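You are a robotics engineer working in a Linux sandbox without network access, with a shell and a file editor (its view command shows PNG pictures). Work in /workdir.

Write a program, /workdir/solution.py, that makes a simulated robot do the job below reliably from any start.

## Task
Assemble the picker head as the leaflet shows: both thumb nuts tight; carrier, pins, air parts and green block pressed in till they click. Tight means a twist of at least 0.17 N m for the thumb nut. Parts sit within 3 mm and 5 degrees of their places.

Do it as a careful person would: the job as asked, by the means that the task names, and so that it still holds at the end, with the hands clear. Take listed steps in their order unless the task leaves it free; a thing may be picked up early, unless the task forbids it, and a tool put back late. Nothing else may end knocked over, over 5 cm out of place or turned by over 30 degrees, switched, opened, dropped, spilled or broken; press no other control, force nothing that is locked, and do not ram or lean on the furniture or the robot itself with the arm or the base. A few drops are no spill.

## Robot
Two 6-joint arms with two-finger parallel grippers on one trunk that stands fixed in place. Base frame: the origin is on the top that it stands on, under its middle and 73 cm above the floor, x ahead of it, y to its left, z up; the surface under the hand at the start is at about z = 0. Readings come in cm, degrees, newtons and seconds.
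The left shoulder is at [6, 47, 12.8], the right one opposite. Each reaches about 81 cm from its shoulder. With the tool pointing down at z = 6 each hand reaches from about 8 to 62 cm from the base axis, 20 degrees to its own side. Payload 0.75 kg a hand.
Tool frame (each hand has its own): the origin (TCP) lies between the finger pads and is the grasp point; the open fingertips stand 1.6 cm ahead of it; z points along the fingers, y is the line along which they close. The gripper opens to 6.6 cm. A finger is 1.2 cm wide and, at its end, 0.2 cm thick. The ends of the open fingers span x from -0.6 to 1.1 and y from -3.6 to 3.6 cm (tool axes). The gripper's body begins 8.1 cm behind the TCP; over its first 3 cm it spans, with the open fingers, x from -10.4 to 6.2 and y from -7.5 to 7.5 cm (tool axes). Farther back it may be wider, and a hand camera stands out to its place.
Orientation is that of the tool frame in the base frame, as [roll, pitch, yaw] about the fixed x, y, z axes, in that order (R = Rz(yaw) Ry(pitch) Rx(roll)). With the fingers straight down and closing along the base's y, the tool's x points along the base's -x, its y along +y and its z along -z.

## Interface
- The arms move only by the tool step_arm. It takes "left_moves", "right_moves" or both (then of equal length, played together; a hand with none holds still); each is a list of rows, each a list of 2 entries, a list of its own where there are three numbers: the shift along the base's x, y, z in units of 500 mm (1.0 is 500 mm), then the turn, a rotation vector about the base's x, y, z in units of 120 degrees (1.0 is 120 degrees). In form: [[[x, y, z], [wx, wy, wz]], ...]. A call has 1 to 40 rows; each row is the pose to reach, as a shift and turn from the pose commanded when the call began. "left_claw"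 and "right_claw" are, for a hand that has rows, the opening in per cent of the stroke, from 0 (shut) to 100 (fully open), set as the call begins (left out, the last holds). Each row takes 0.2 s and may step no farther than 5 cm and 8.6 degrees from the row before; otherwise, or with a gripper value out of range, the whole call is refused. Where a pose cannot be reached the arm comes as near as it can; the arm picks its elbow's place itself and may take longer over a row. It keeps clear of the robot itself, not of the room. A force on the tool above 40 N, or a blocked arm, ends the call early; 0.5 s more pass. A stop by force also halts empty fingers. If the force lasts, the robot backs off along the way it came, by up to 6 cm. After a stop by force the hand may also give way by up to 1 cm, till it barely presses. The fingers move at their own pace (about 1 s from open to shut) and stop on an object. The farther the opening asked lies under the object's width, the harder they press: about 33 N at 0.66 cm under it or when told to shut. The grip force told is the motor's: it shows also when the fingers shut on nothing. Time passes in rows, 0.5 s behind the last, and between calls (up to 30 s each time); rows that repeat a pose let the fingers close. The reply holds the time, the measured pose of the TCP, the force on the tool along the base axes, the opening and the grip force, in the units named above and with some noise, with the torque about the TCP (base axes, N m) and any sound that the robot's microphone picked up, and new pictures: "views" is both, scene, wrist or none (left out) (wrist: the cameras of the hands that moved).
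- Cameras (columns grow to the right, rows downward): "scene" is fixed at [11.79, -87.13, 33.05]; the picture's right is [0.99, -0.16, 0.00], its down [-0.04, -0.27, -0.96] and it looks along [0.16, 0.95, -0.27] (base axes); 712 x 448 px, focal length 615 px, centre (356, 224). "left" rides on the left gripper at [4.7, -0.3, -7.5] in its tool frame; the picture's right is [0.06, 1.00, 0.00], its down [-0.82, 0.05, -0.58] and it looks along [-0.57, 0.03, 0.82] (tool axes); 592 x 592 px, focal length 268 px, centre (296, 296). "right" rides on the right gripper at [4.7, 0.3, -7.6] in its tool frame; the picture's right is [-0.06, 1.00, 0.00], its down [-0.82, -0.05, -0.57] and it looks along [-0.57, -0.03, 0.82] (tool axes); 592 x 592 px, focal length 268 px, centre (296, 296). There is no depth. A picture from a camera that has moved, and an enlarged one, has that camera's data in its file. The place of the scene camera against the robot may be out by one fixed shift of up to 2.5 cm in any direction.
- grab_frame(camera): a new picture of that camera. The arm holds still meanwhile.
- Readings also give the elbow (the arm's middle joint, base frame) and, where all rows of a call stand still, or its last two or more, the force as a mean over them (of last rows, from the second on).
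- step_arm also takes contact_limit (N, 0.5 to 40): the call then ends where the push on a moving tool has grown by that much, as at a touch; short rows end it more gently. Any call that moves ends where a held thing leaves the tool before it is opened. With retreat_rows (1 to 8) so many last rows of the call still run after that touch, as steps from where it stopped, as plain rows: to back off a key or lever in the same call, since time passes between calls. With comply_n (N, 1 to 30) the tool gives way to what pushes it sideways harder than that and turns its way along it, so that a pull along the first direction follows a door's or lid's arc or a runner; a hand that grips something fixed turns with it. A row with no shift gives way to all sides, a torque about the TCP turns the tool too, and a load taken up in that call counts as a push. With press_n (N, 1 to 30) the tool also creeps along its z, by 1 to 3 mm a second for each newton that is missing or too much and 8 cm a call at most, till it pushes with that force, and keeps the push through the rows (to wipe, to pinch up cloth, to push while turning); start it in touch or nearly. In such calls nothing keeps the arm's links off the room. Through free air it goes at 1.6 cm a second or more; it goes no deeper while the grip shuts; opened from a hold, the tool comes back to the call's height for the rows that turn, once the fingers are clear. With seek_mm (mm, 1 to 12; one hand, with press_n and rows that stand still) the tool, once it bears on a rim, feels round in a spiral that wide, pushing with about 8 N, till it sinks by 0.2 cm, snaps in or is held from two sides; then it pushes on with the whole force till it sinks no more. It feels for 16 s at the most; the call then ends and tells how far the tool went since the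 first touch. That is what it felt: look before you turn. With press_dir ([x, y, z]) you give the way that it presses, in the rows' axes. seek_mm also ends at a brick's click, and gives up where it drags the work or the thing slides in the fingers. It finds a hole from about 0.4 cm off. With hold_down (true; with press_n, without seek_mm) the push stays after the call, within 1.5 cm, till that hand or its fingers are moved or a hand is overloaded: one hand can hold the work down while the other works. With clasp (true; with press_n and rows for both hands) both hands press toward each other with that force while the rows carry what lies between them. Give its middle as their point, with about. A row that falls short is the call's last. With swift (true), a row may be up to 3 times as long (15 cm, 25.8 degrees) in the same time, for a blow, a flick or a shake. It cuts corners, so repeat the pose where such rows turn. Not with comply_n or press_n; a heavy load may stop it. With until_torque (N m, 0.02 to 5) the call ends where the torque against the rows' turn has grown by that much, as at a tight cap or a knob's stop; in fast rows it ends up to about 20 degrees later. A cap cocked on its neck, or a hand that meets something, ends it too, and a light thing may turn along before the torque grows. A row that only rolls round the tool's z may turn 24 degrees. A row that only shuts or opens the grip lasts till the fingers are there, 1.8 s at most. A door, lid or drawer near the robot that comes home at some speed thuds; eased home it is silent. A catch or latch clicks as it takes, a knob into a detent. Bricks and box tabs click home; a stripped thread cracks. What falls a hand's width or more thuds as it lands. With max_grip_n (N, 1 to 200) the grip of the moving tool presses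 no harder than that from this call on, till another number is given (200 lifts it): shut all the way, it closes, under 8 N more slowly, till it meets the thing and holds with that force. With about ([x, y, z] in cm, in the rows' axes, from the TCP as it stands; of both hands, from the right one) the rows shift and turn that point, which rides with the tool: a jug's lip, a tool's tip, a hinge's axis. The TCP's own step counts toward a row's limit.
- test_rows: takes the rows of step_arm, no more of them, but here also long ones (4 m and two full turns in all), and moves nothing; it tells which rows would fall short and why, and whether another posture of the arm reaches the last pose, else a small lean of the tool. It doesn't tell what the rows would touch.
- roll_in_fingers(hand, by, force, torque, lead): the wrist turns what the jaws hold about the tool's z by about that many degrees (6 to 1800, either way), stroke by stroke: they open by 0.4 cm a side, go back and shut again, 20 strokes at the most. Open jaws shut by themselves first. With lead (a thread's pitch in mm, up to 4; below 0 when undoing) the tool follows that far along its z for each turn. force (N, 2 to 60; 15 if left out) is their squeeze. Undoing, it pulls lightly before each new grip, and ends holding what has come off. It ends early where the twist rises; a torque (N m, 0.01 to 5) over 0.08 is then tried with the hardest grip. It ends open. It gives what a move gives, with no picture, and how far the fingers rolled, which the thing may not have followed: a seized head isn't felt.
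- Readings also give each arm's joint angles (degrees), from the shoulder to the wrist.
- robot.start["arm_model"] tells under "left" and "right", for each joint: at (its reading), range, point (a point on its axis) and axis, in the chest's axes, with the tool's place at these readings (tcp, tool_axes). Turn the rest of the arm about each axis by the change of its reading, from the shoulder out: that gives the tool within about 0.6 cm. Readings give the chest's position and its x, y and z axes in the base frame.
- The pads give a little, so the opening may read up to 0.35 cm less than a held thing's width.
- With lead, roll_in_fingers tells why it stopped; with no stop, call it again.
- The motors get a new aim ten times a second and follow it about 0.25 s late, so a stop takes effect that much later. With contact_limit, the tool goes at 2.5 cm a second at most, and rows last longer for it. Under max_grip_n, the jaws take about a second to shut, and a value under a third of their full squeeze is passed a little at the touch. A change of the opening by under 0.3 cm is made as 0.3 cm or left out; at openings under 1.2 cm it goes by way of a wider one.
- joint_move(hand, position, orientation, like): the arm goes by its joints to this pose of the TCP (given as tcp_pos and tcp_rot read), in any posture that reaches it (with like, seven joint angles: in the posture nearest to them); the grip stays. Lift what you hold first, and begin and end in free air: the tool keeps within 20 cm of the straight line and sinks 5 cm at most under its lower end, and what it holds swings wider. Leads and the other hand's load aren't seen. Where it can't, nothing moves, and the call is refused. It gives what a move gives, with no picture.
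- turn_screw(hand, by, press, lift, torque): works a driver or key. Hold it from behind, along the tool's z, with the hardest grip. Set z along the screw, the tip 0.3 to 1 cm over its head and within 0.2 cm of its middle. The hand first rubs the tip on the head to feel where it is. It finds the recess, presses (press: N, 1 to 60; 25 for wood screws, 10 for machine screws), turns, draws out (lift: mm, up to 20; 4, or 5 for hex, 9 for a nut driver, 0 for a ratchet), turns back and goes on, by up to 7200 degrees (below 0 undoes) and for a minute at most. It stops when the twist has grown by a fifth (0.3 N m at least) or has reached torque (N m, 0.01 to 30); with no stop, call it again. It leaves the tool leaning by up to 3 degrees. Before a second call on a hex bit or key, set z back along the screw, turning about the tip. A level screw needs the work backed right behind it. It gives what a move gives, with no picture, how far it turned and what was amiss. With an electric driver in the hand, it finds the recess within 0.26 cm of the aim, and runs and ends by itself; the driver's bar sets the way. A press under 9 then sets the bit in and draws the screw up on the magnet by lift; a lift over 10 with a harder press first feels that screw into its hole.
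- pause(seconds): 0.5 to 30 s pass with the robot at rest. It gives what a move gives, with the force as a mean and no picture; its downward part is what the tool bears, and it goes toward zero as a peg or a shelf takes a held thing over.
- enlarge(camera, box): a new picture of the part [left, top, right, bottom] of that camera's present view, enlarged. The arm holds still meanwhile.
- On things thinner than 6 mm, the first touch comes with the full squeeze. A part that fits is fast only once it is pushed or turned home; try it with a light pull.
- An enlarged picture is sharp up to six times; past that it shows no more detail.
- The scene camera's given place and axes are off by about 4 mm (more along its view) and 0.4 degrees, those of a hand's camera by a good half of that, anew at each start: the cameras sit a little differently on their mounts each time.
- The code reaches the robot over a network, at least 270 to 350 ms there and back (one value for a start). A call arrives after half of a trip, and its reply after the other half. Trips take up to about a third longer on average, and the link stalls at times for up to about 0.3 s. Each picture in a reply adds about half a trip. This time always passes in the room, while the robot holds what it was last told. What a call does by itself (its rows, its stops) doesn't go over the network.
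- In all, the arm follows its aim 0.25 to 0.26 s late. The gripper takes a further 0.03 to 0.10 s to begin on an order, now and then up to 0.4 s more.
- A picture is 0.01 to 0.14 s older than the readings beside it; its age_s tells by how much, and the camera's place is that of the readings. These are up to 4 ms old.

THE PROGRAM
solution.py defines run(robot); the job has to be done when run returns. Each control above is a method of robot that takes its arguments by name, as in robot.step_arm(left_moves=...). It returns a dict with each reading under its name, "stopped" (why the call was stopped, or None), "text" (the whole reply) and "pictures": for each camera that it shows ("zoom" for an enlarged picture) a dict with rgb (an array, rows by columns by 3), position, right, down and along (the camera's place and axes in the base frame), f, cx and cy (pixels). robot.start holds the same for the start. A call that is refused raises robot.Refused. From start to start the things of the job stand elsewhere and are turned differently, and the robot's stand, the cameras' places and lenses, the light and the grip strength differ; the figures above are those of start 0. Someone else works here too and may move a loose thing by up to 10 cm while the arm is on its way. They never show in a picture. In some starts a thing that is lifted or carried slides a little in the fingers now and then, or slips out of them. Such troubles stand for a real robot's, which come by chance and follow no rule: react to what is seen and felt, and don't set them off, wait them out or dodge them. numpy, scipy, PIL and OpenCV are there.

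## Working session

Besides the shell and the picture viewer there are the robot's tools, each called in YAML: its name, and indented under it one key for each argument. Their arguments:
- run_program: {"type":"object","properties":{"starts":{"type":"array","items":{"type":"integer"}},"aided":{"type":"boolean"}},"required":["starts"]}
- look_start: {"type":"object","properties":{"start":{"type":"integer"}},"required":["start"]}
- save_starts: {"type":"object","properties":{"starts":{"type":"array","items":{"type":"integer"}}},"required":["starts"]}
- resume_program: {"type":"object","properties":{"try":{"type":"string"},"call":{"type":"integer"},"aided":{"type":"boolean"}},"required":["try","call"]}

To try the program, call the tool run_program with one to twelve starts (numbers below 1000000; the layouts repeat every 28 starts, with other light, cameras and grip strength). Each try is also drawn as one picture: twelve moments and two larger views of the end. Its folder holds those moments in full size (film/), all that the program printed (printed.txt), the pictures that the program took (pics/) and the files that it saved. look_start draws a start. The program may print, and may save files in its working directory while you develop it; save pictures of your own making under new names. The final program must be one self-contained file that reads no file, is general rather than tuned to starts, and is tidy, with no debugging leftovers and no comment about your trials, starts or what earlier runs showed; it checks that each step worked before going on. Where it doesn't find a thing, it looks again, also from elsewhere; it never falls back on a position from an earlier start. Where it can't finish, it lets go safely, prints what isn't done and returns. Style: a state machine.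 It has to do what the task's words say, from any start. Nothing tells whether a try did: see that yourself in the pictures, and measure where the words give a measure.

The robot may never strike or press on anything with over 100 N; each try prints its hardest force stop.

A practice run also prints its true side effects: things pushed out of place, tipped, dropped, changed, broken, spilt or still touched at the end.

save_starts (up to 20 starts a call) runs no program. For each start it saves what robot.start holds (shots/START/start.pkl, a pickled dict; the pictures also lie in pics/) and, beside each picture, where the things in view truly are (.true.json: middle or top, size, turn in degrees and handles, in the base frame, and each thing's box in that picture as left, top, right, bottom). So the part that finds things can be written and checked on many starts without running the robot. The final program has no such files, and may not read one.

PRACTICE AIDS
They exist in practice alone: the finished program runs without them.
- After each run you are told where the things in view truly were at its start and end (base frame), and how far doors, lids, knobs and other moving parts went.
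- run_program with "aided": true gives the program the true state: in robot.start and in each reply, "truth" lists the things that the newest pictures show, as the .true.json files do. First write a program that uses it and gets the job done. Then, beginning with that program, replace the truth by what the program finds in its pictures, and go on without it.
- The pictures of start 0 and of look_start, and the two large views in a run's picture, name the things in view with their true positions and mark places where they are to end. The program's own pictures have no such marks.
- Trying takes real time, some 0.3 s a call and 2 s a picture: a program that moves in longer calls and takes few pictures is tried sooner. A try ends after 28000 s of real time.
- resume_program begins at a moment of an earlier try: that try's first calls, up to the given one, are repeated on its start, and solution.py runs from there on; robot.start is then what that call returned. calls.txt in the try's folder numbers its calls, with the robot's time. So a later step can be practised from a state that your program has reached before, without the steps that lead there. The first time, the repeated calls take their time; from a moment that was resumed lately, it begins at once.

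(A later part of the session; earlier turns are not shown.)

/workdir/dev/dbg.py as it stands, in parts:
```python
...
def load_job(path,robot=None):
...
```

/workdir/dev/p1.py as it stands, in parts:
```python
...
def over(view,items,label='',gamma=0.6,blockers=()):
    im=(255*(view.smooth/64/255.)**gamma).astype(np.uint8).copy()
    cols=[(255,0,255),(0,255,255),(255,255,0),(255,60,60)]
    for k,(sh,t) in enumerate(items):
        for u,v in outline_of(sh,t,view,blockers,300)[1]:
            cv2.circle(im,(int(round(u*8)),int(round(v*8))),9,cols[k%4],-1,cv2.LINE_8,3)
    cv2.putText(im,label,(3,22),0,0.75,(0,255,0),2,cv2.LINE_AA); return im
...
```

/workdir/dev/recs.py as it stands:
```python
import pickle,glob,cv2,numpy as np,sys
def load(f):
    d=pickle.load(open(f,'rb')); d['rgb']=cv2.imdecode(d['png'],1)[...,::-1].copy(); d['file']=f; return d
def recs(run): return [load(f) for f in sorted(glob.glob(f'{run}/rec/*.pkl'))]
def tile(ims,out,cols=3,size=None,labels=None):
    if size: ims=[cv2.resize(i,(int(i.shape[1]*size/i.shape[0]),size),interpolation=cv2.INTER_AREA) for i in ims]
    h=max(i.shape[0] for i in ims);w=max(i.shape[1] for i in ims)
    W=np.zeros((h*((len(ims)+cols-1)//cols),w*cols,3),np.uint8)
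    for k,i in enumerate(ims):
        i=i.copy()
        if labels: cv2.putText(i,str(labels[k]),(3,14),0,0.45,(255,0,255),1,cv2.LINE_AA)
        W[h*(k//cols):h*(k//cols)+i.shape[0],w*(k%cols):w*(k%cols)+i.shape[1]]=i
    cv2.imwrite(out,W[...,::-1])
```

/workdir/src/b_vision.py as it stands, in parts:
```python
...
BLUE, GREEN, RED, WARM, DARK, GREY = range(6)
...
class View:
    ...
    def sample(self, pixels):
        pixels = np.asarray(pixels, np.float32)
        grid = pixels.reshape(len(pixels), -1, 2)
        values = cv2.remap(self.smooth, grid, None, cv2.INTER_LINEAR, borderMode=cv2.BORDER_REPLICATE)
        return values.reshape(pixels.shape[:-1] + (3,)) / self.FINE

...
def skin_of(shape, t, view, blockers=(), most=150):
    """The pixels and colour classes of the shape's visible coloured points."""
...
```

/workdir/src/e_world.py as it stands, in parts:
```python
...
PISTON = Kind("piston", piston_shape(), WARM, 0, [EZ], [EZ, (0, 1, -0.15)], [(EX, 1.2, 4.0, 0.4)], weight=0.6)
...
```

```bash
cd /workdir && cat dev/p1.py && cat dev/dbg.py
```

```text
exec(open('/workdir/solution.py').read())
import glob
say=lambda *a:None; snap=lambda *a:None
def who(world,points,wanted,but):
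    named=[('bench%d'%i,s) for i,s in enumerate(world.bench.solids)]+list(world.furniture.items())+[(p.kind.name,s) for p in world.parts if p not in but for s in p.solids]
    r=sorted(((s.gap(points)-wanted).min(),n) for n,s in named)[0]
    return '%.2f %s'%r
def L(p): return load_job(glob.glob('/workdir/runs/'+p)[0])[0]
import json
def pic(run,call):
    d='/workdir/runs/'+run
    cs=[int(l.split()[0]) for l in open(d+'/calls.txt') if 'enlarge' in l or 'grab' in l]
    fs=sorted([f for f in glob.glob(d+'/pics/*.png') if not f.split('/')[-1].startswith('000')],key=lambda f:int(f.split('/')[-1].split('_')[0]))
    f=fs[cs.index(call)]; p=json.load(open(f[:-3]+'json')); p['rgb']=cv2.imread(f)[...,::-1]; return p
def over(view,items,label='',gamma=0.6,blockers=()):
    im=(255*(view.smooth/64/255.)**gamma).astype(np.uint8).copy()
    cols=[(255,0,255),(0,255,255),(255,255,0),(255,60,60)]
    for k,(sh,t) in enumerate(items):
        for u,v in outline_of(sh,t,view,blockers,300)[1]:
            cv2.circle(im,(int(round(u*8)),int(round(v*8))),9,cols[k%4],-1,cv2.LINE_8,3)
    cv2.putText(im,label,(3,22),0,0.75,(0,255,0),2,cv2.LINE_AA); return im
import sys; sys.path.insert(0,'/workdir/dev')
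from recs import tile
def snaps(run,state): return sorted(glob.glob('/workdir/runs/%s/st/*_%s.pkl'%(run,state)))
def pic_calls(run):
    d='/workdir/runs/'+run
    cs=[(int(l.split()[0]),'enlarge' in l) for l in open(d+'/calls.txt') if 'enlarge' in l or 'grab' in l]
    fs=sorted([f for f in glob.glob(d+'/pics/*.png') if not f.split('/')[-1].startswith('000')],key=lambda f:int(f.split('/')[-1].split('_')[0]))
    return [(c,f.split('_')[-1][:-4]) for (c,z),f in zip(cs,fs)]
def whole_view(job,run,call):
    hand=dict(pic_calls(run))[call]; arm=job.world.arms[hand=='right']; p=pic(run,call)
    arm.reading=View.given_pose(p)@inv(arm.given_mount); arm.q=inverse(inv(arm.shoulder)@arm.reading); arm.opening=6.6
    arm.state[arm.DRIFT]=0; arm.covariance[arm.DRIFT]=0; arm.covariance[:,arm.DRIFT]=0; arm.covariance[arm.DRIFT,arm.DRIFT]=spread(.07,.2)
    v=arm.view(p); c=v.on_level(v.project(arm.camera()[:3,3]+arm.tool()[:3,:3]@SIGHT),1.0)
    job.world.localise(arm,[v],c); return v
def survey_of(run):
    cache='/workdir/dev/cache/%s.pkl'%run
    if os.path.exists(cache): return load_job_any(cache)
    job=load_job(snaps(run,'choose')[0])[0]; last=int([l for l in open('/workdir/runs/%s/log.txt'%run) if 'leaflet' in l][0].split()[0])
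    first=int([l for l in open('/workdir/runs/%s/log.txt'%run) if 'SURVEY' in l][0].split()[0])
    job.world.parts=[]
    views=[whole_view(job,run,c) for c,h in pic_calls(run) if first<c<=last and h!='zoom']
    os.makedirs('/workdir/dev/cache',exist_ok=True); D.job=job
    Pk(open(cache,'wb'),4).dump((job,views,0)); return load_job_any(cache)
def load_job_any(p): return load_job(p+'')
def _on_level(s,pixels,z):
    flat=(np.asarray(pixels,float)-s.centre)/s.f
    rays=unit(np.concatenate([flat,np.ones_like(flat[...,:1])],-1)@s.pose[:3,:3].T); eye=s.pose[:3,3]
    return eye+rays*(z-eye[2])/np.minimum(rays[...,2:],-1e-3)
View.on_level=_on_level
def job_at(run,call):
    fs=sorted(glob.glob('/workdir/runs/%s/st/*.pkl'%run),key=lambda f:abs(int(f.split('/')[-1][:4])-call))
    return load_job(fs[0])[0]
def close_view(job,run,call,point,opening=None):
    hand=dict(pic_calls(run))[call-1]; arm=job.world.arms[hand=='right']; p=pic(run,call-1)
    arm.reading=View.given_pose(p)@inv(arm.given_mount); arm.q=inverse(inv(arm.shoulder)@arm.reading)
    if opening is not None: arm.opening=opening
    arm.state[arm.DRIFT]=0; arm.covariance[arm.DRIFT]=0; arm.covariance[:,arm.DRIFT]=0; arm.covariance[arm.DRIFT,arm.DRIFT]=spread(.07,.2)
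    vs=[arm.view(p),arm.view(pic(run,call))]
    job.world.localise(arm,vs,np.array(point,float)); return vs[1]
import pickle,os,time,io,sys,traceback
np.set_printoptions(precision=2,suppress=True,linewidth=170)
NAMES={'air fitting':FITTING,'air silencer':SILENCER,'terminal block':TERMINAL,'code reader':READER,'insulating plate':INSULATOR,'cylinder block':CYLINDER,'return spring':SPRING,'brass piston':PISTON,'end plate':END_PLATE,'thumb nut':NUT,'pin carrier':CARRIER,'gripper pin':PIN}
class D: last={}; n=0; calls=0; clock=0; job=None; truth={}; verbose=True
def snap(view,items,tag,gamma=0.7):
    im=(255*(view.smooth/64/255.)**gamma).astype(np.uint8)
    cols=[(255,0,255),(0,255,255),(255,255,0),(255,60,60)]
    for k,(sh,t) in enumerate(items):
        for u,v in outline_of(sh,t,view,(),300)[1]:
            cv2.circle(im,(int(round(u*8)),int(round(v*8))),7,cols[k%4],-1,cv2.LINE_8,3)
    cv2.putText(im,'%d %s'%(D.calls,tag),(3,18),0,0.65,(255,0,255),2,cv2.LINE_AA)
    os.makedirs('dbg',exist_ok=True)
    cv2.imwrite('dbg/%04d_%03d_%s.jpg'%(D.calls,D.n,tag.split()[0]),im[...,::-1],[1,88]); D.n+=1
def deg(t): return np.r_[t[:3],np.degrees(t[3:])]
def say(*a):
    with open('log.txt','a') as f: print('%4d %4.0fs'%(D.calls,D.clock),*a,file=f)
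def desc(t): return '%s z%s x%s'%(t[:3,3],t[:3,2],t[:3,0])
class Spy:
    def __init__(s,robot): s._r=robot; s.start=robot.start; s.Refused=robot.Refused
    def __getattr__(s,name):
        def f(**k):
            r=getattr(s._r,name)(**k); D.calls+=1; D.clock=r.get('clock',D.clock); D.last=r
            for t in r.get('truth') or []: D.truth.setdefault(t['name'],[]).append((D.calls,t))
            if 'pop' in r['text']: say('   POP',r['left_wrist_force'],r['right_wrist_force'])
            extra=[l for l in r['text'].split('\n') if not l.startswith(('left','right','chest','clock','truth','picture','stops so far')) and l.strip()]
            if r['stopped'] or (extra and name not in('grab_frame','enlarge')): say('   !',name,r['stopped'],'|',' / '.join(extra)[:400])
            return r
        return f
def _slim(v):
    d=dict(v.__dict__); d['_maps']={}; d.pop('known',0); d['smooth']=cv2.imencode('.png',np.uint8(v.smooth/64+0.5))[1]; return d
def _fat(v,d):
    v.__dict__.update(d)
    v.smooth=np.uint16(64*cv2.GaussianBlur(cv2.imdecode(v.__dict__.pop('rgb'),1).astype(np.float32),(0,0),0.7)) if 'rgb' in d else np.uint16(cv2.imdecode(d['smooth'],1))*64
    v.known=np.zeros(v.smooth.shape[:2],np.uint8)
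import fcntl,ctypes,gc,contextlib,resource
@contextlib.contextmanager
def slot():
    while True:
        for k in range(2):
            f=open('/workdir/dev/lock%d'%k,'w')
            try: fcntl.flock(f,fcntl.LOCK_EX|fcntl.LOCK_NB)
            except OSError: f.close(); continue
            try: yield
            finally: trim(); f.close()
            return
        time.sleep(2)
def trim():
    gc.collect()
    for o in gc.get_objects():
        if type(o) is View: o._maps.clear()
    try: ctypes.CDLL(None).malloc_trim(0)
    except Exception: pass
_fp=find_parts
def find_parts(*a):
    trim()
    with slot(): return _fp(*a)
CLASSES={c.__name__:c for c in list(globals().values()) if isinstance(c,type) and c.__module__==View.__module__}
def _make(name): return CLASSES[name].__new__(CLASSES[name])
class Pk(pickle.Pickler):
    def persistent_id(s,o):
        if isinstance(o,Kind): return ('kind',o.name)
        if isinstance(o,Spy): return ('robot',)
        if isinstance(o,type) and issubclass(o,Exception): return ('robot',)
        if o is _make: return ('make',)
        if o is _fat: return ('fat',)
        if isinstance(o,Shape): return ('shape',[k for k,v in D.job.world.__dict__.items() if v is o][0])
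    def reducer_override(s,o):
        if type(o).__name__ in CLASSES and type(o) is CLASSES[type(o).__name__]:
            if isinstance(o,View): return _make,('View',),_slim(o),None,None,_fat
            return _make,(type(o).__name__,),o.__dict__
        return NotImplemented
def load_job(path,robot=None):
    class Up(pickle.Unpickler):
        def persistent_load(s,p):
            if p[0]=='kind': return [k for k in NAMES.values() if k.name==p[1]][0]
            if p[0]=='shape': return globals()[p[1]+'_shape']()
            return {'robot':robot,'make':_make,'fat':_fat}[p[0]]
    job,state,D.calls=Up(open(path,'rb')).load(); D.job=job
    job.world.__dict__.setdefault('levels',np.array(LEVELS)); job.world.__dict__.setdefault('helper',None); job.world.__dict__.setdefault('helper_solids',[])
    for a in job.world.arms:
        a.__dict__.setdefault('weight',0.0)

    return job,state
def save_job(job,state):
    os.makedirs('st',exist_ok=True); D.job=job
    Pk(open('st/%04d_%s.pkl'%(D.calls,state),'wb'),4).dump((job,state,D.calls))
def wrap(owner,name,after):
    f=getattr(owner,name) if not isinstance(owner,dict) else owner[name]
    def g(*a,**k):
        t=time.process_time(); r=f(*a,**k); after(r,time.process_time()-t,*a,**k); return r
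    if isinstance(owner,dict): owner[name]=g
    else: setattr(owner,name,g)
def _rec(r,dt,world,kind,views,guess,radius,*a,**k):
    if radius>1.2:
        say('  recognise',kind.name,desc(r),near_true(kind,r),'cpu %.1f'%dt)
        snap(views[-1],[(kind.shape,r)],'rec')
def near_true(kind,t):
    n=[k for k,v in NAMES.items() if v is kind][0]; c=t[:3,3]
    ts=sorted(truth(n,D.off),key=lambda t:norm(t[0]-c))
    return ('TRUE-est %s tilt %s yaw %s'%((ts[0][0]-c).round(1),ts[0][1],ts[0][2])) if ts else ''
def _held(r,dt,arm,kind,in_hand,views,*a):
    say('  held %.2f change'%r[0],deg(twist_between(in_hand,r[1])),'cpu %.1f'%dt)
    snap(views[-1],[(kind.shape,arm.tool()@r[1]),(D.job.world.bench,np.eye(4))],'held %.2f'%r[0])
def _leg(r,dt,p):
    if r: say('  leg',p.part.kind.name,r.arm.hand,'cost %.1f final %d'%(r.cost,r.final),'pick',desc(r.pick),'open %.1f'%r.opening,'place',desc(r.place),'cpu %.1f'%dt)
def _slide(r,dt,arm,target,*a,**k):
    if D.verbose: say('   slide',arm.hand[0],target[:3,3],'err',deg(twist_between(target,arm.tool())),'F',arm.force.round(),true_of(D.job) if D.job.in_hand is not None else '')
def _grip(r,dt,arm,*a,**k): say('   grip %.2f -> %.2f'%(a[0],arm.opening),r[arm.hand+'_gripper_force'])
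wrap(globals(),'fit_shape',lambda r,*a,**k: setattr(D,'fit',r))
_loc=World.localise
def _localise(s,arm,views,centre,*a):
    t=arm.tool(); _loc(s,arm,views,centre,*a); f=D.fit
    say('   localise %.2f n %d corr'%(f.score,f.count),deg(twist_between(t,arm.tool())))
    if f.score<0.5: snap(views[0],[(s.bench,np.eye(4))],'loc %.2f'%f.score)
    return f
World.localise=_localise
def _seated(r,dt,world,part,seat,views):
    say('  seated %.2f miss'%r[0],deg(seat.miss(r[1])),near_true(part.kind,seat.pose),'cpu %.1f'%dt); snap(views[-1],[(part.kind.shape,r[1])],'seated %.2f'%r[0])
wrap(globals(),'fit_seated',_seated); wrap(globals(),'refit',lambda r,dt,w,p,v,*a:(say('    host %.2f'%D.fit.score,deg(D.job.seats[11].miss(p.pose)),near_true(CARRIER,p.pose)),snap(v[-1],[(p.kind.shape,p.pose)],'host %.2f'%D.fit.score)))
wrap(globals(),'agreement',lambda r,dt,w,p,v: say('    agree %s %.2f'%(p.kind.name,r)))
wrap(Sightings,'best',lambda r,dt,s,n: n>3 and s.kind is not NUT and say('  sightings',s.kind.name,' '.join('%.2f%s'%(s,p.pose[:3,3].round(1)) for s,p in r),'cpu %.0f'%dt))
wrap(globals(),'find_parts',lambda r,dt,w,*a: [say('  found',p.kind.name,'?' if p in r else '',desc(p.pose)) for p in w.parts]+[say('cpu',dt)])
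wrap(globals(),'redness',lambda r,dt,v,m,radii: say('    redness %.1f: %.3f'%(radii[0],r),near_true(SPRING,D.job.seat.pose)))
cv2.setNumThreads(1)
wrap(World,'find_leaflet',lambda r,dt,w,*a: say('  leaflet',w.furniture['leaflet'].centre))
wrap(Job,'failed',lambda r,dt,job,why,then: (say('FAILED',job.failures,repr(why),'->',r.__name__),isinstance(why,Exception) and not isinstance(why,Trouble) and say(''.join(traceback.format_exception(why)[-4:]))))
wrap(globals(),'recognise',_rec); wrap(globals(),'fit_held',_held); wrap(Planner,'first_leg',_leg); wrap(Arm,'slide',_slide); wrap(Arm,'grip',_grip)
class Halt(BaseException): pass
D.steps=0; D.stop=lambda j,s: False
def _hook(name):
    f=getattr(Job,name)
    def g(s):
        say(name.upper(),s.seat.kind.name if s.seat else '',time.strftime('%H:%M') if name=='choose' else '')
        if name in ('choose','steady'): trim()
        if name in SAVE: save_job(s,name)
        D.steps+=1
        if D.steps>1 and D.stop(s,name): save_job(s,name); raise Halt()
        return f(s)
    g.__name__=name; setattr(Job,name,g)
SAVE=('choose','grasp','insert','verify','finish','search','recover')
def hook_states():
    for n in ('start','calibrate','survey','choose','steady','plan','approach','grasp','carry','set_down','align','insert','tamp','press','screw','release','verify','search','recover','finish','lay_aside','give_up','verify_spring','pull_out'):
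        if getattr(Job,n,None): _hook(n)
def resume(robot,path):
    job,state=load_job(path,Spy(robot)); hook_states(); D.off=getattr(job,'off',D.off); job.refused=robot.Refused
    for a in job.world.arms:
        old=a.reading; a.take(robot.start)
        if norm(twist_between(old,a.reading)*(1,1,1,20,20,20))>1: a.aim,a.aim_doubt=a.reading,10
    return job,getattr(job,state)
def run(robot):
    hook_states(); job=D.job=Job(Spy(robot))
    pins=[t['centre'] for t in robot.start.get('truth') or [] if t['name']=='gripper pin']
    if pins: D.off=job.off=np.array(pins[0])*(1,1,0)-(6,-17,0)
    job.run(job.start); say('END',stack())
def truth(name,off=(32.5,9,0),near=None):
    ts=[t for t in D.last.get('truth') or [] if name in t['name']]
    return [((np.array(t['centre'])-off).round(1),t.get('tilt'),t.get('yaw')) for t in ts]
def true_of(job):
    n=[k for k,v in NAMES.items() if v is job.part.kind][0]; c=job.part.pose[:3,3] if job.in_hand is None else (job.arm.tool()@job.in_hand)[:3,3]
    ts=sorted(truth(n,D.off),key=lambda t:norm(t[0]-c))
    return ('TRUE-est %s tilt %s yaw %s'%(ts[0][0]-c,ts[0][1],ts[0][2])) if ts else ''
D.off=(32.5,9,0)
def _push(r,dt,arm,*a,**k): say('   push',a[1],'miss',deg(D.job.miss()) if D.job.in_hand is not None else arm.tool()[:3,3],'F',arm.force.round(),true_of(D.job))
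wrap(Arm,'push',_push); wrap(Arm,'twist',lambda r,dt,arm: say('   twist %.2f'%r,'q6 %.0f'%np.degrees(arm.q[5]),arm.tool()[:3,3],'F',arm.force.round(),arm.opening,true_of(D.job)))
wrap(Job,'look_at_held',lambda r,dt,job,*a: say('     miss',deg(job.miss()),true_of(job)))
def stack():
    return ' | '.join('%s %s t%s y%s'%(t['name'].split()[-1],np.array(t['centre'])-D.off,t['tilt'],t['yaw']) for t in D.last.get('truth') or [] if t['name'] in ('pin carrier','brass piston','thumb nut','end plate','gripper pin') and norm((np.array(t['centre'])-D.off)[:2])<7)
```

```bash
cd /workdir && cat > /tmp/r3.py <<'E'
exec(open('/workdir/dev/p1.py').read())
job,cases=load_job('/workdir/dev/cache/pistons.pkl'); w=job.world
ims=[]
for run,c,t,e,parts,v in cases:
    if (run,c) in (('045_start16',396),('046_start44',331),('045_start17',373),('046_start32',348),('046_start30',406),('046_start30',447)):
        px,col=skin_of(PISTON.shape,t,v,[])
        print(run,c,v.sample(px[col==GREY]).mean(0),v.sample(px[col==WARM]).mean(0))
        ims.append(over(v,[],'%s %d'%(run,c),1.0))
tile(ims,3,400) if 0 else None
im=np.vstack([np.hstack([cv2.resize(i,(400,400)) for i in ims[k:k+3]]) for k in (0,3)])
cv2.imwrite('/workdir/pics/a.png',im[...,::-1])
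E
python /tmp/r3.py; grep -n "def colour_shares" -A42 src/b_vision.py
```

```text
045_start16 396 [ 3.19  9.73 29.23] [14.9  12.68  4.38]
045_start17 373 [21.39 35.66 70.14] [37.05 30.49 11.  ]
046_start30 406 [14.8  12.52  3.6 ] [42.57 31.58  7.11]
046_start30 447 [201.62 203.91 186.85] [245.64 246.78 152.25]
046_start32 348 [18.35 29.09 51.99] [60.59 46.57 16.26]
046_start44 331 [ 3.77 11.48 33.56] [16.57 14.04  4.89]
13:def colour_shares(rgb):
14-    """How much each pixel is of each colour class, from 0 to 1."""
15-    r, g, b = np.moveaxis(np.log(rgb + 12), -1, 0)
16-    blue = ramp(b - r, 0.7, 1.1) * ramp(b - g, 0.35, 0.6)
17-    green = ramp(g - r, 0.4, 0.75) * ramp(g - b, 0.15, 0.35)
18-    red = ramp(r - g, 0.45, 0.8) * ramp(r - g - (g - b), 0.2, 0.5)
19-    warm = ramp(g - b, 0.17, 0.42) * ramp(r - g, -0.15, 0) * (1 - red)
20-    dark = ramp(rgb.max(-1), 110, 60)
21-    grey = ramp(2 * g - r - b, 0.25, 0.1) * (1 - np.maximum(np.maximum(blue, red), warm))
22-    return np.stack([blue, green, red, warm, dark, grey]).astype(np.float32)
23-
24-
25-def own_colour(rgb, colours):
26-    """How much the pixels in each row are of that row's colour class. Brass mirrors the light and the black hand."""
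27-    share = colour_shares(rgb)[colours, np.arange(len(colours))]
28-    mirrored = 0.8 * ramp(rgb[..., :2].min(-1), 235, 250)
29-    mirrored += 0.6 * ramp(rgb.max(-1), 25, 12) * (rgb[..., 1] > rgb[..., 2])
30-    return np.maximum(share.T, (colours == WARM) * mirrored.T).T
31-
32-
33-class View:
34-    """A picture, the pose of its camera, and the solids (in the camera's frame) that ride in front of it."""
35-
36-    FINE = np.float32(64)
37-
38-    def __init__(self, picture, t, blinds=()):
39-        rgb = np.float32(picture["rgb"][..., :3])
40-        self.f, self.centre = picture["f"], np.array([picture["cx"], picture["cy"]]) - 0.5
41-        self.size = np.array(rgb.shape[1::-1])
42-        self.pose = t
43-        self.blinds = list(blinds)
44-        self.smooth = np.uint16(self.FINE * cv2.GaussianBlur(rgb, (0, 0), 0.7))
45-        self.known = np.zeros(rgb.shape[:2], np.uint8)
46-        self._maps = {}
47-
48-    @staticmethod
49-    def given_pose(picture):
50-        axes = np.array([picture["right"], picture["down"], picture["along"]], float).T
51-        return pose(picture["position"], Rotation.from_matrix(axes).as_matrix())
52-
53-    def project(self, points):
54-        local = apply(inv(self.pose), points)
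55-        return local[..., :2] / np.maximum(local[..., 2:], 0.5) * self.f + self.centre
```

View /workdir/pics/a.png

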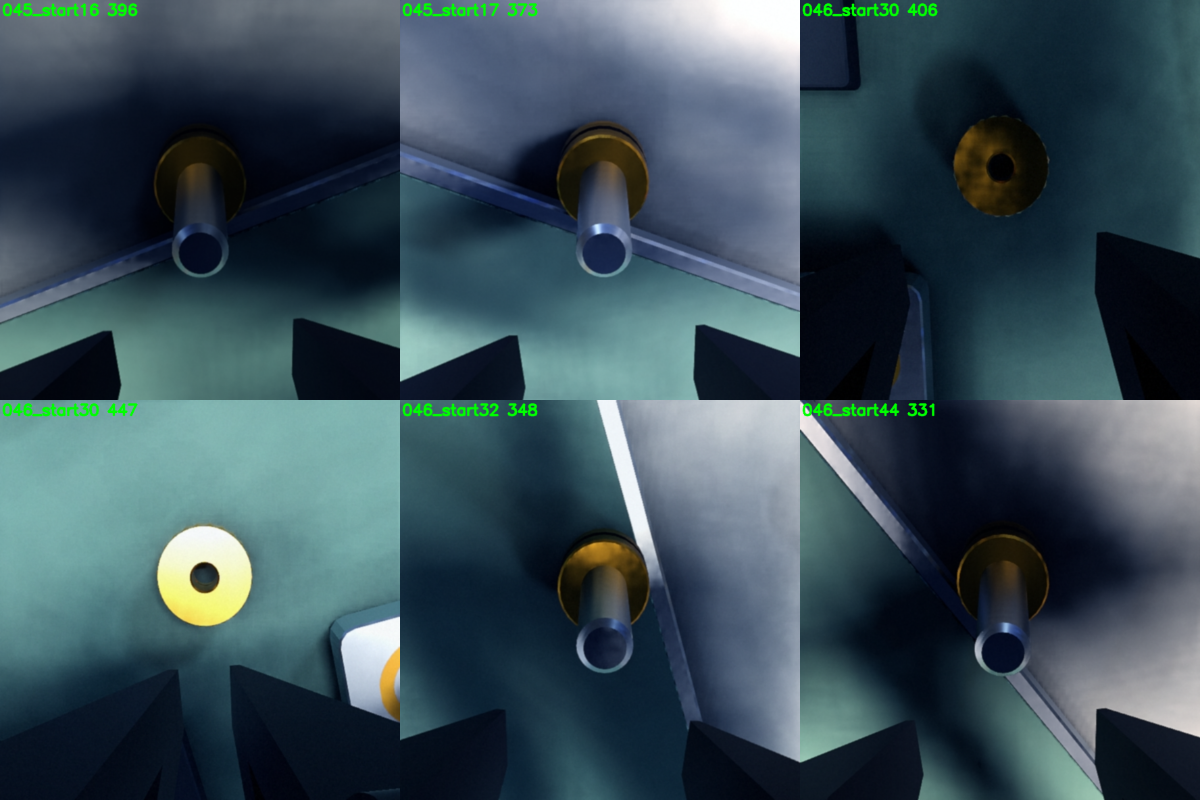

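```bash
cd /workdir && cat /tmp/ps.py; python /tmp/ps.py "pin" 2>&1 | tail -45; python /tmp/ps.py "pin carrier" 2>&1 | tail -24
```

```text
import glob,re,sys
want=sys.argv[1]
for d in sorted(glob.glob('runs/04[456]_*')):
    try: L=open(d+'/log.txt').read().split('\n')
    except: continue
    cur=None
    for l in L:
        m=re.search(r' (PRESS|RELEASE|FAILED|RECOVER) ?(.*)',l)
        if m and m[1]=='PRESS': cur=[] if m[2].strip()==want else None; c=l[:5]; continue
        if cur is not None:
            p=re.search(r'push (\d+) miss \[([^\]]*)\] F \[([^\]]*)\](.*)',l)
            if p:
                v=[float(x) for x in p[2].split()]; F=[float(x) for x in p[3].split()]
                t=re.search(r'tilt (\d+)',p[4])
                cur.append('%.2f/%d%s'%(v[2],F[2],'t'+t[1] if t and int(t[1])>2 else ''))
            if 'snap' in l: cur.append('*')
            if m: print(d[5:],c,' '.join(cur),m[1][:4]); cur=None
045_start17  732  0.66/3 0.53/2 0.28/15 * -0.15/16 RELE
045_start17  761  0.61/2 0.61/3 0.46/4 0.33/16 * -0.10/23 RELE
045_start17  794  0.44/8t3 0.31/11t3 * -0.12/18 RELE
045_start17  828  0.37/7t3 0.29/8t3 * -0.18/14t3 RELE
045_start3  632  0.81/3 0.78/6 0.63/7 0.34/16 * -0.07/24 RELE
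045_start3  667  0.61/2 0.34/11 * -0.06/21 RELE
045_start3  696  0.44/8 * -0.05/12 RELE
045_start3  724  0.70/3 0.65/-3 0.54/1 0.39/12 * -0.11/18 RELE
045_start7  689  0.57/8 0.50/5 0.38/11 * -0.08/20 RELE
045_start7  721  0.84/-3 0.81/1 0.66/7 0.38/13 * -0.08/24 RELE
045_start7  751  0.52/0 0.52/6 0.37/11 * -0.01/7 RELE
045_start7  780  0.73/-1 0.55/11 0.40/15 * -0.06/19 RELE
045_start9  760  0.82/1 0.72/-1 0.69/11 0.47/15 * 0.00/17 RELE
045_start9  792  0.69/3 0.49/14 * 0.03/10 RELE
045_start9  822  0.49/8 0.41/15 * 0.02/19 RELE
045_start9  853  0.90/-5t3 0.93/5t4 0.84/-3t3 0.63/2t3 0.29/17t3 * -0.10/21t3 RELE
046_start29  652  0.77/-3 0.73/7 0.44/13 * 0.01/13 RELE
046_start29  684  0.64/3 0.46/11 * -0.02/16 RELE
046_start29  713  0.45/6 * -0.00/14 RELE
046_start29  740  0.51/9 0.51/4 0.49/7 0.28/10 * -0.00/17 RELE
046_start30 1065  0.99/-4t4 1.01/-6t4 0.89/-2t4 0.88/10t4 0.85/18t4 0.79/23t6 0.62/24t8 0.17/24t10 -0.40/32t22 FAIL
046_start32  696  0.65/6t3 0.38/14t3 * -0.01/19 RELE
046_start32  728  0.87/-5t3 0.86/1t5 0.84/3t5 0.38/12t5 * -0.06/9t6 RELE
046_start32  763  0.57/9 0.54/5 0.46/5 0.38/13 * -0.05/23 RELE
046_start32  793  0.65/-1 0.55/10 * -0.01/13 RELE
046_start33  764  0.82/-4 0.70/8 0.66/1 0.54/13 * -0.03/11 RELE
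046_start33  795  0.58/7 0.47/12 0.37/15 * -0.06/15 RELE
046_start33  826  0.57/5 0.47/12 * 0.06/11 RELE
046_start33  864  0.71/-5 0.79/-3t4 0.60/3t4 0.36/11t4 * -0.18/20t4 RELE
046_start34  709  0.66/7t3 0.43/7 * -0.07/19 RELE
046_start34  738  0.46/8t4 0.33/13t4 * -0.06/14t3 RELE
046_start34  767  0.95/-4t3 0.94/2t4 0.87/1t4 0.66/10t4 * 0.05/12t3 RELE
046_start34  799  0.69/-2 0.70/2 0.60/10 0.41/15 * 0.01/19 RELE
046_start36  614  0.64/-1 0.55/11 * -0.01/9 RELE
046_start36  642  0.77/4 0.55/8 * 0.02/9 RELE
046_start36  671  0.52/9 * -0.04/9 RELE
046_start36  702  0.60/5 0.45/13 0.10/12 * -0.06/16 RELE
046_start41  668  0.79/-4 0.77/7 0.64/10 0.37/15 * -0.04/24 RELE
046_start41  698  0.69/0 0.59/2 0.38/10 * -0.05/21 RELE
046_start41  729  0.80/0 0.82/-2 0.84/6 0.68/2 0.42/7 * -0.04/22 RELE
046_start41  763  0.52/11 0.51/9 0.42/10 * -0.02/15 RELE
046_start44  697  0.65/8 0.47/11 0.18/12 * -0.03/14 RELE
046_start44  730  0.76/5 0.76/0 0.68/7 0.62/4 0.40/12 * -0.07/16 RELE
046_start44  763  0.83/3 0.83/-3 0.80/6 0.56/3 * -0.11/12 RELE
046_start44  794  0.58/7 0.47/6 0.10/11 * -0.11/19 RELE
044_start2  613  0.75/0 0.77/-2 0.64/9 0.62/2 0.58/10 0.41/13 * -0.02/19 RELE
044_start4  776  0.54/9 0.49/13 0.37/7 0.32/15 * -0.08/15 RELE
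044_start5  717  0.73/3 0.73/-2 0.64/7 0.57/10 0.41/17 * -0.01/23 RELE
044_start6  613  0.55/6 0.53/13 0.48/10 0.41/19 * -0.04/22 RELE
044_start7  901  0.51/8 0.44/9 * 0.06/15 RELE
044_start8  612  0.52/-2 0.49/2 0.45/13 0.40/14 * -0.05/18 RELE
045_start11  609  0.67/3 0.58/8 0.41/13 * -0.09/18 RELE
045_start12  688  0.60/10 0.60/0 0.56/8 0.41/18 * -0.03/21 RELE
045_start13  803  0.62/10 0.62/2 0.62/4 0.58/4 0.45/13 * -0.02/20 RELE
045_start14  659  0.59/8 0.46/13 0.38/17 * -0.04/21 RELE
045_start15  618  0.63/7 0.48/14 0.43/16 0.38/15 * -0.04/21 RELE
045_start16  744  0.65/-2 0.60/6 0.55/13 0.38/16 * -0.03/14 RELE
045_start17  691  0.65/-1 0.61/9 0.54/7 0.50/11 * -0.02/14 RELE
045_start3  590  0.50/5 0.35/17 * -0.07/20 RELE
045_start7  650  0.62/2 0.58/9 0.41/13 * -0.04/20 RELE
045_start9  718  0.38/18 0.35/19 * -0.08/21 RELE
046_start29  612  0.62/9 0.60/6 0.59/8 0.44/8 * -0.02/19 RELE
046_start30 1021  0.61/3 0.61/5 0.52/8 0.44/7 0.41/15 * 0.01/23 RELE
046_start32  650  0.67/4 0.62/7 0.48/12 0.34/12 * -0.05/19 RELE
046_start33  721  0.73/5 0.68/4 0.57/9 0.46/11 * 0.03/20 RELE
046_start34  669  0.62/3 0.46/11 0.39/14 * -0.03/25 RELE
046_start36  574  0.88/-5 0.80/5 0.65/1 0.53/12 0.33/15 * -0.04/17 RELE
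046_start41  629  0.60/3 0.60/7 0.53/14 0.47/16 0.35/17 * -0.02/25 RELE
046_start44  657  0.56/3 0.44/11 0.35/12 0.33/19 * -0.06/19 RELE
```

```bash
cd /workdir && cat src/g_plan.py | sed -n 150,341p; head -20 src/a_geometry.py
```

```text
        raise Trouble("the arm cannot turn it")
    return best[1]


def steadying_grip(world, arm, host):
    """The tool's pose that holds the carrier by two sides, lying low and coming from the arm's own side."""
    options = []
    for yaw in range(0, 360, 90):
        for lean in (82, 74, 66):
            axes = tool_down(yaw, -lean)
            tip = host.pose[:3, 3] + 0.4 * EZ - 0.3 * unit(axes[:, 2] * (1, 1, 0))
            tool = pose(tip - axes @ FINGERTIP, axes)
            cost = strain(arm.postures([tool, tool @ pose(-BACK_OFF * EZ)])).sum() + arm.side * axes[1, 2] - lean / 50
            if world.hand_room(tool, 5.6, [host]) > 0:
                options.append((cost, tool))
    cost, tool = min(options, key=lambda option: option[0], default=(np.inf, None))
    if cost > 8:
        raise Trouble("the carrier cannot be steadied")
    return tool


def upright_pose(world, part, tip, opening, travel):
    """An arm and an upright pose of its tool, with the fingertips at a point on a part and room to travel down."""
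    axes = [tool_down(yaw, tilt) for yaw in range(0, 360, 15) for tilt in (-16, -8, 0, 8, 16)]
    tools = np.array([pose(tip - r @ FINGERTIP, r) for r in axes])
    options = []
    for arm in world.free_arms():
        costs = strain(arm.postures(tools)) + strain(arm.postures(lifted(tools, 3))) + 30 * (1 + tools[:, 2, 2])
        options += [(cost, arm, tool) for cost, tool in zip(costs, tools) if cost < 10]
    for _, arm, tool in sorted(options, key=lambda option: option[0]):
        if world.hand_room(lifted(tool, -travel), opening, [part]) > 0:
            return arm, tool
    raise Trouble("the fingers have no room on it")


def free_spots(world, part):
    """Level places where a part can be laid down, the roomiest first."""
    ring = np.vstack([np.c_[circle(r, 12), np.full(12, 1.2)] for r in np.arange(0.5, part.kind.radius + 1, 0.7)])
    spots, chosen = [], []
    for x, y in itertools.product((-13.0, -10.0, -21.0, -25.0), np.arange(-27.0, 28, 3)):
        floors = world.floor(ring[:len(ring) // 2] + (x, y, 0))
        spot = np.array([x, y, floors[0]])
        if np.ptp(floors) < 0.1 and world.room(ring + spot, 0, [part], 6) > 1.1:
            near = min([norm((s.centre - spot)[:2]) - s.radius for s in world.solids([part])] + [8])
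            spots.append((near + 2 * (floors[0] > 0), spot))
    for _, spot in sorted(spots, key=lambda s: -s[0]):
        if len(chosen) < 8 and all(norm(spot - other) > 6.5 for other in chosen):
            chosen.append(spot)
    return chosen


def rolled(kind, t, direction):
    """The pose of a round part, rolled so that its x comes as near as it can to a direction."""
    y = cross(t[:3, 2], direction)
    if kind.fold or norm(y) < 0.1:
        return t
    return pose(t[:3, 3], np.array([cross(unit(y), t[:3, 2]), unit(y), t[:3, 2]]).T)


class Leg:
    """One carry: the tool's poses where an arm takes a part and leaves it, and the part's pose there."""

    def __init__(self, part, arm, pick, opening, width, place, end, final, cost):
        self.part, self.arm, self.pick, self.opening, self.width = part, arm, pick, opening, width
        self.place, self.end, self.final, self.cost = place, end, final, cost


class Planner:
    """Finds the cheapest chain of carries from where a part lies to its seat, setting it down on the way if need be.

    A station is a pose of the part: 0 is where it lies, 1 its seat, the others are free spots. An option is a grip by
    one arm at one station; options with the same key hold the part alike. Room is checked only for chosen options.
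    """

    def __init__(self, world, part, seat, set_down_cost, banned, holder=None):
        self.world, self.part, self.seat, self.banned = world, part, seat, banned
        self.set_down_cost = set_down_cost
        self.grips, self.widths, self.makeshift = grips_of(part.kind)
        self.stations, self.tools = [], np.zeros((0, 4, 4))
        self.station, self.key, self.cost = np.zeros(0, int), np.zeros(0, int), np.zeros(0)
        self.openings = {}
        if holder:
            self._add_held(holder)
        else:
            self._add([rolled(part.kind, part.pose, cross(EZ, part.pose[:3, 2]))], HOVER, 42)
        self._add([lifted(seat.pose, seat.drop)], seat.entry - seat.drop + 1.0, 6)
        at_seat = self.tools[self.station == 1]
        costs = (np.degrees(np.arccos(np.clip(-at_seat[:, 2, 2], -1, 1))) / seat.tilt) ** 2
        if part.kind.height > 1.3 * part.kind.radius:
            costs += 1.5 * ramp(-at_seat[:, 2, :3] @ TO_FINGERTIPS, 0.9, 0.97)
        self.cost[self.station == 1] += costs

    def _add_held(self, arm):
        """Makes the grip that an arm has on the part the only option at the first station."""
        tool = arm.tool()
        t = rolled(self.part.kind, self.part.pose, tool[:3, 1])
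        self.stations, self.tools, self.openings = [t], tool[None], {0: STROKE}
        self.station, self.cost = np.array([0]), np.array([0.0])
        self.key = np.array([2 * len(self.grips) + self.world.arms.index(arm)])
        self.grips, self.widths = np.r_[self.grips, [inv(t) @ tool]], np.r_[self.widths, arm.opening + 0.1]
        self.makeshift = np.r_[self.makeshift, False]

    def _add(self, poses, hover, skew_limit):
        """Adds stations that differ from the first one by a shift and a turn about the upright."""
        tools = poses[0] @ self.part.kind.twins()[:, None] @ self.grips
        grips = np.broadcast_to(np.arange(len(self.grips)), tools.shape[:2])
        usable = (tools[..., 2, 2] < -0.45) & (np.abs(tools[..., 2, 1]) < math.sin(math.radians(skew_limit)))
        tools, grips = tools[usable], grips[usable]
        points, wanted = hand_points(3.0)
        usable = (tools[:, 2, :3] @ points.T + tools[:, 2, 3:] - wanted).min(1) > -0.35
        tools, grips = tools[usable], grips[usable]
        costs = (np.arccos(np.clip(-tools[:, 2, 2], -1, 1)) / 1.0) ** 2 + (tools[:, 2, 1] / 0.35) ** 2
        costs += (9 if len(self.stations) == 1 else 2) * self.makeshift[grips]
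        tools = (np.array(poses) @ inv(poses[0]))[:, None] @ tools
        stations = len(self.stations) + np.arange(len(poses))
        self.stations += poses
        for arm in self.world.free_arms():
            over = arm.postures(lifted(tools, hover))
            total = costs + (0.5 + 0.25 * self.part.kind.weight) * (strain(arm.postures(tools)) + strain(over))
            if not stations[0]:
                total += 0.2 * np.minimum(np.nan_to_num(np.abs(over - arm.q).max(-1)), 1)
            rows, columns = np.nonzero(total < 9)
            self.tools = np.r_[self.tools, tools[rows, columns]]
            self.station = np.r_[self.station, stations[rows]]
            self.key = np.r_[self.key, 2 * grips[columns] + self.world.arms.index(arm)]
            self.cost = np.r_[self.cost, total[rows, columns]]

    def _add_spots(self):
        kind, spots = self.part.kind, free_spots(self.world, self.part)
        for up in kind.rests:
            axes = swing(up, EZ)
            height = -(kind.corners @ axes[2]).min()
            poses = [pose(spot + EZ * height, turn(EZ, yaw) @ axes) for spot in spots for yaw in kind.yaws(up, 20)]
            if poses:
                self._add(poses, HOVER, 6)

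    def _check(self, option):
        """Adds to an option's cost what its lack of room is worth, and chooses how wide the fingers open there."""
        tool, station, arm = self.tools[option], self.station[option], self.world.arms[self.key[option] % 2]
        width, choices = self.widths[self.key[option] // 2], []
        for margin, cost in ((0.7, 0),) if station == 1 else ((1.5, 0), (0.8, 0.5)):
            opening = min(width + margin, STROKE)
            room = self.world.hand_room(tool, opening, [self.part])
            choices.append((cost + (max(0.12 - room, 0) / 0.15) ** 2 if room > -0.5 else np.inf, opening))
        cost, self.openings[option] = min(choices)
        for hand, other in self.banned:
            cost += 2.5 * (hand == arm.hand and norm(twist_between(tool, other) * (0.5, 0.5, 0.5, 4, 4, 4)) < 1)
        self.cost[option] += cost

    def _cheapest(self):
        """The cost and the options of the cheapest chain."""
        def least(index, values, size):
            table = np.full(size, np.inf)
            np.minimum.at(table, index, values)
            return table

        taking = [np.where(self.station == 0, self.cost, np.inf)]
        leaving = []
        for _ in range(4 if len(self.stations) > 2 else 1):
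            leaving.append(self.cost + least(self.key, taking[-1], 2 * len(self.grips))[self.key])
            lying = least(self.station, leaving[-1], len(self.stations))[self.station]
            taking.append(np.where(self.station > 1, lying + self.set_down_cost + self.cost, np.inf))
        totals = [np.where(self.station == 1, costs, np.inf).min(initial=np.inf) for costs in leaving]
        chain, station = [], 1
        if np.isfinite(min(totals)):
            for leg in range(int(np.argmin(totals)), -1, -1):
                leave = np.where(self.station == station, leaving[leg], np.inf).argmin()
                take = np.where(self.key == self.key[leave], taking[leg], np.inf).argmin()
                chain, station = [take, leave] + chain, self.station[take]
        return min(totals), chain

    def _solve(self):
        while True:
            total, chain = self._cheapest()
            unchecked = [option for option in chain if option not in self.openings]
            if not unchecked:
                return total, chain
            for option in set(unchecked):
                self._check(option)

    def first_leg(self):
        """The first carry of the cheapest chain, or None."""
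        total, chain = self._solve()
        if total > self.set_down_cost + 1:
            self._add_spots()
            total, chain = self._solve()
        if not chain:
            return None
        take, leave = chain[:2]
        return Leg(self.part, self.world.arms[self.key[take] % 2], self.tools[take], self.openings[take],
                   self.widths[self.key[take] // 2], self.tools[leave], self.stations[self.station[leave]],
                   len(chain) == 2, total)
import copy
import functools
import itertools
import math
import re

import cv2
import numpy as np
from scipy.linalg import block_diag
from scipy.sparse.csgraph import dijkstra
from scipy.spatial import ConvexHull
from scipy.spatial.transform import Rotation

EX, EY, EZ = np.eye(3)


# ----------------------------------------------------------------------------
# Geometry. Lengths are in cm and poses are 4 x 4 matrices.
# ----------------------------------------------------------------------------
```

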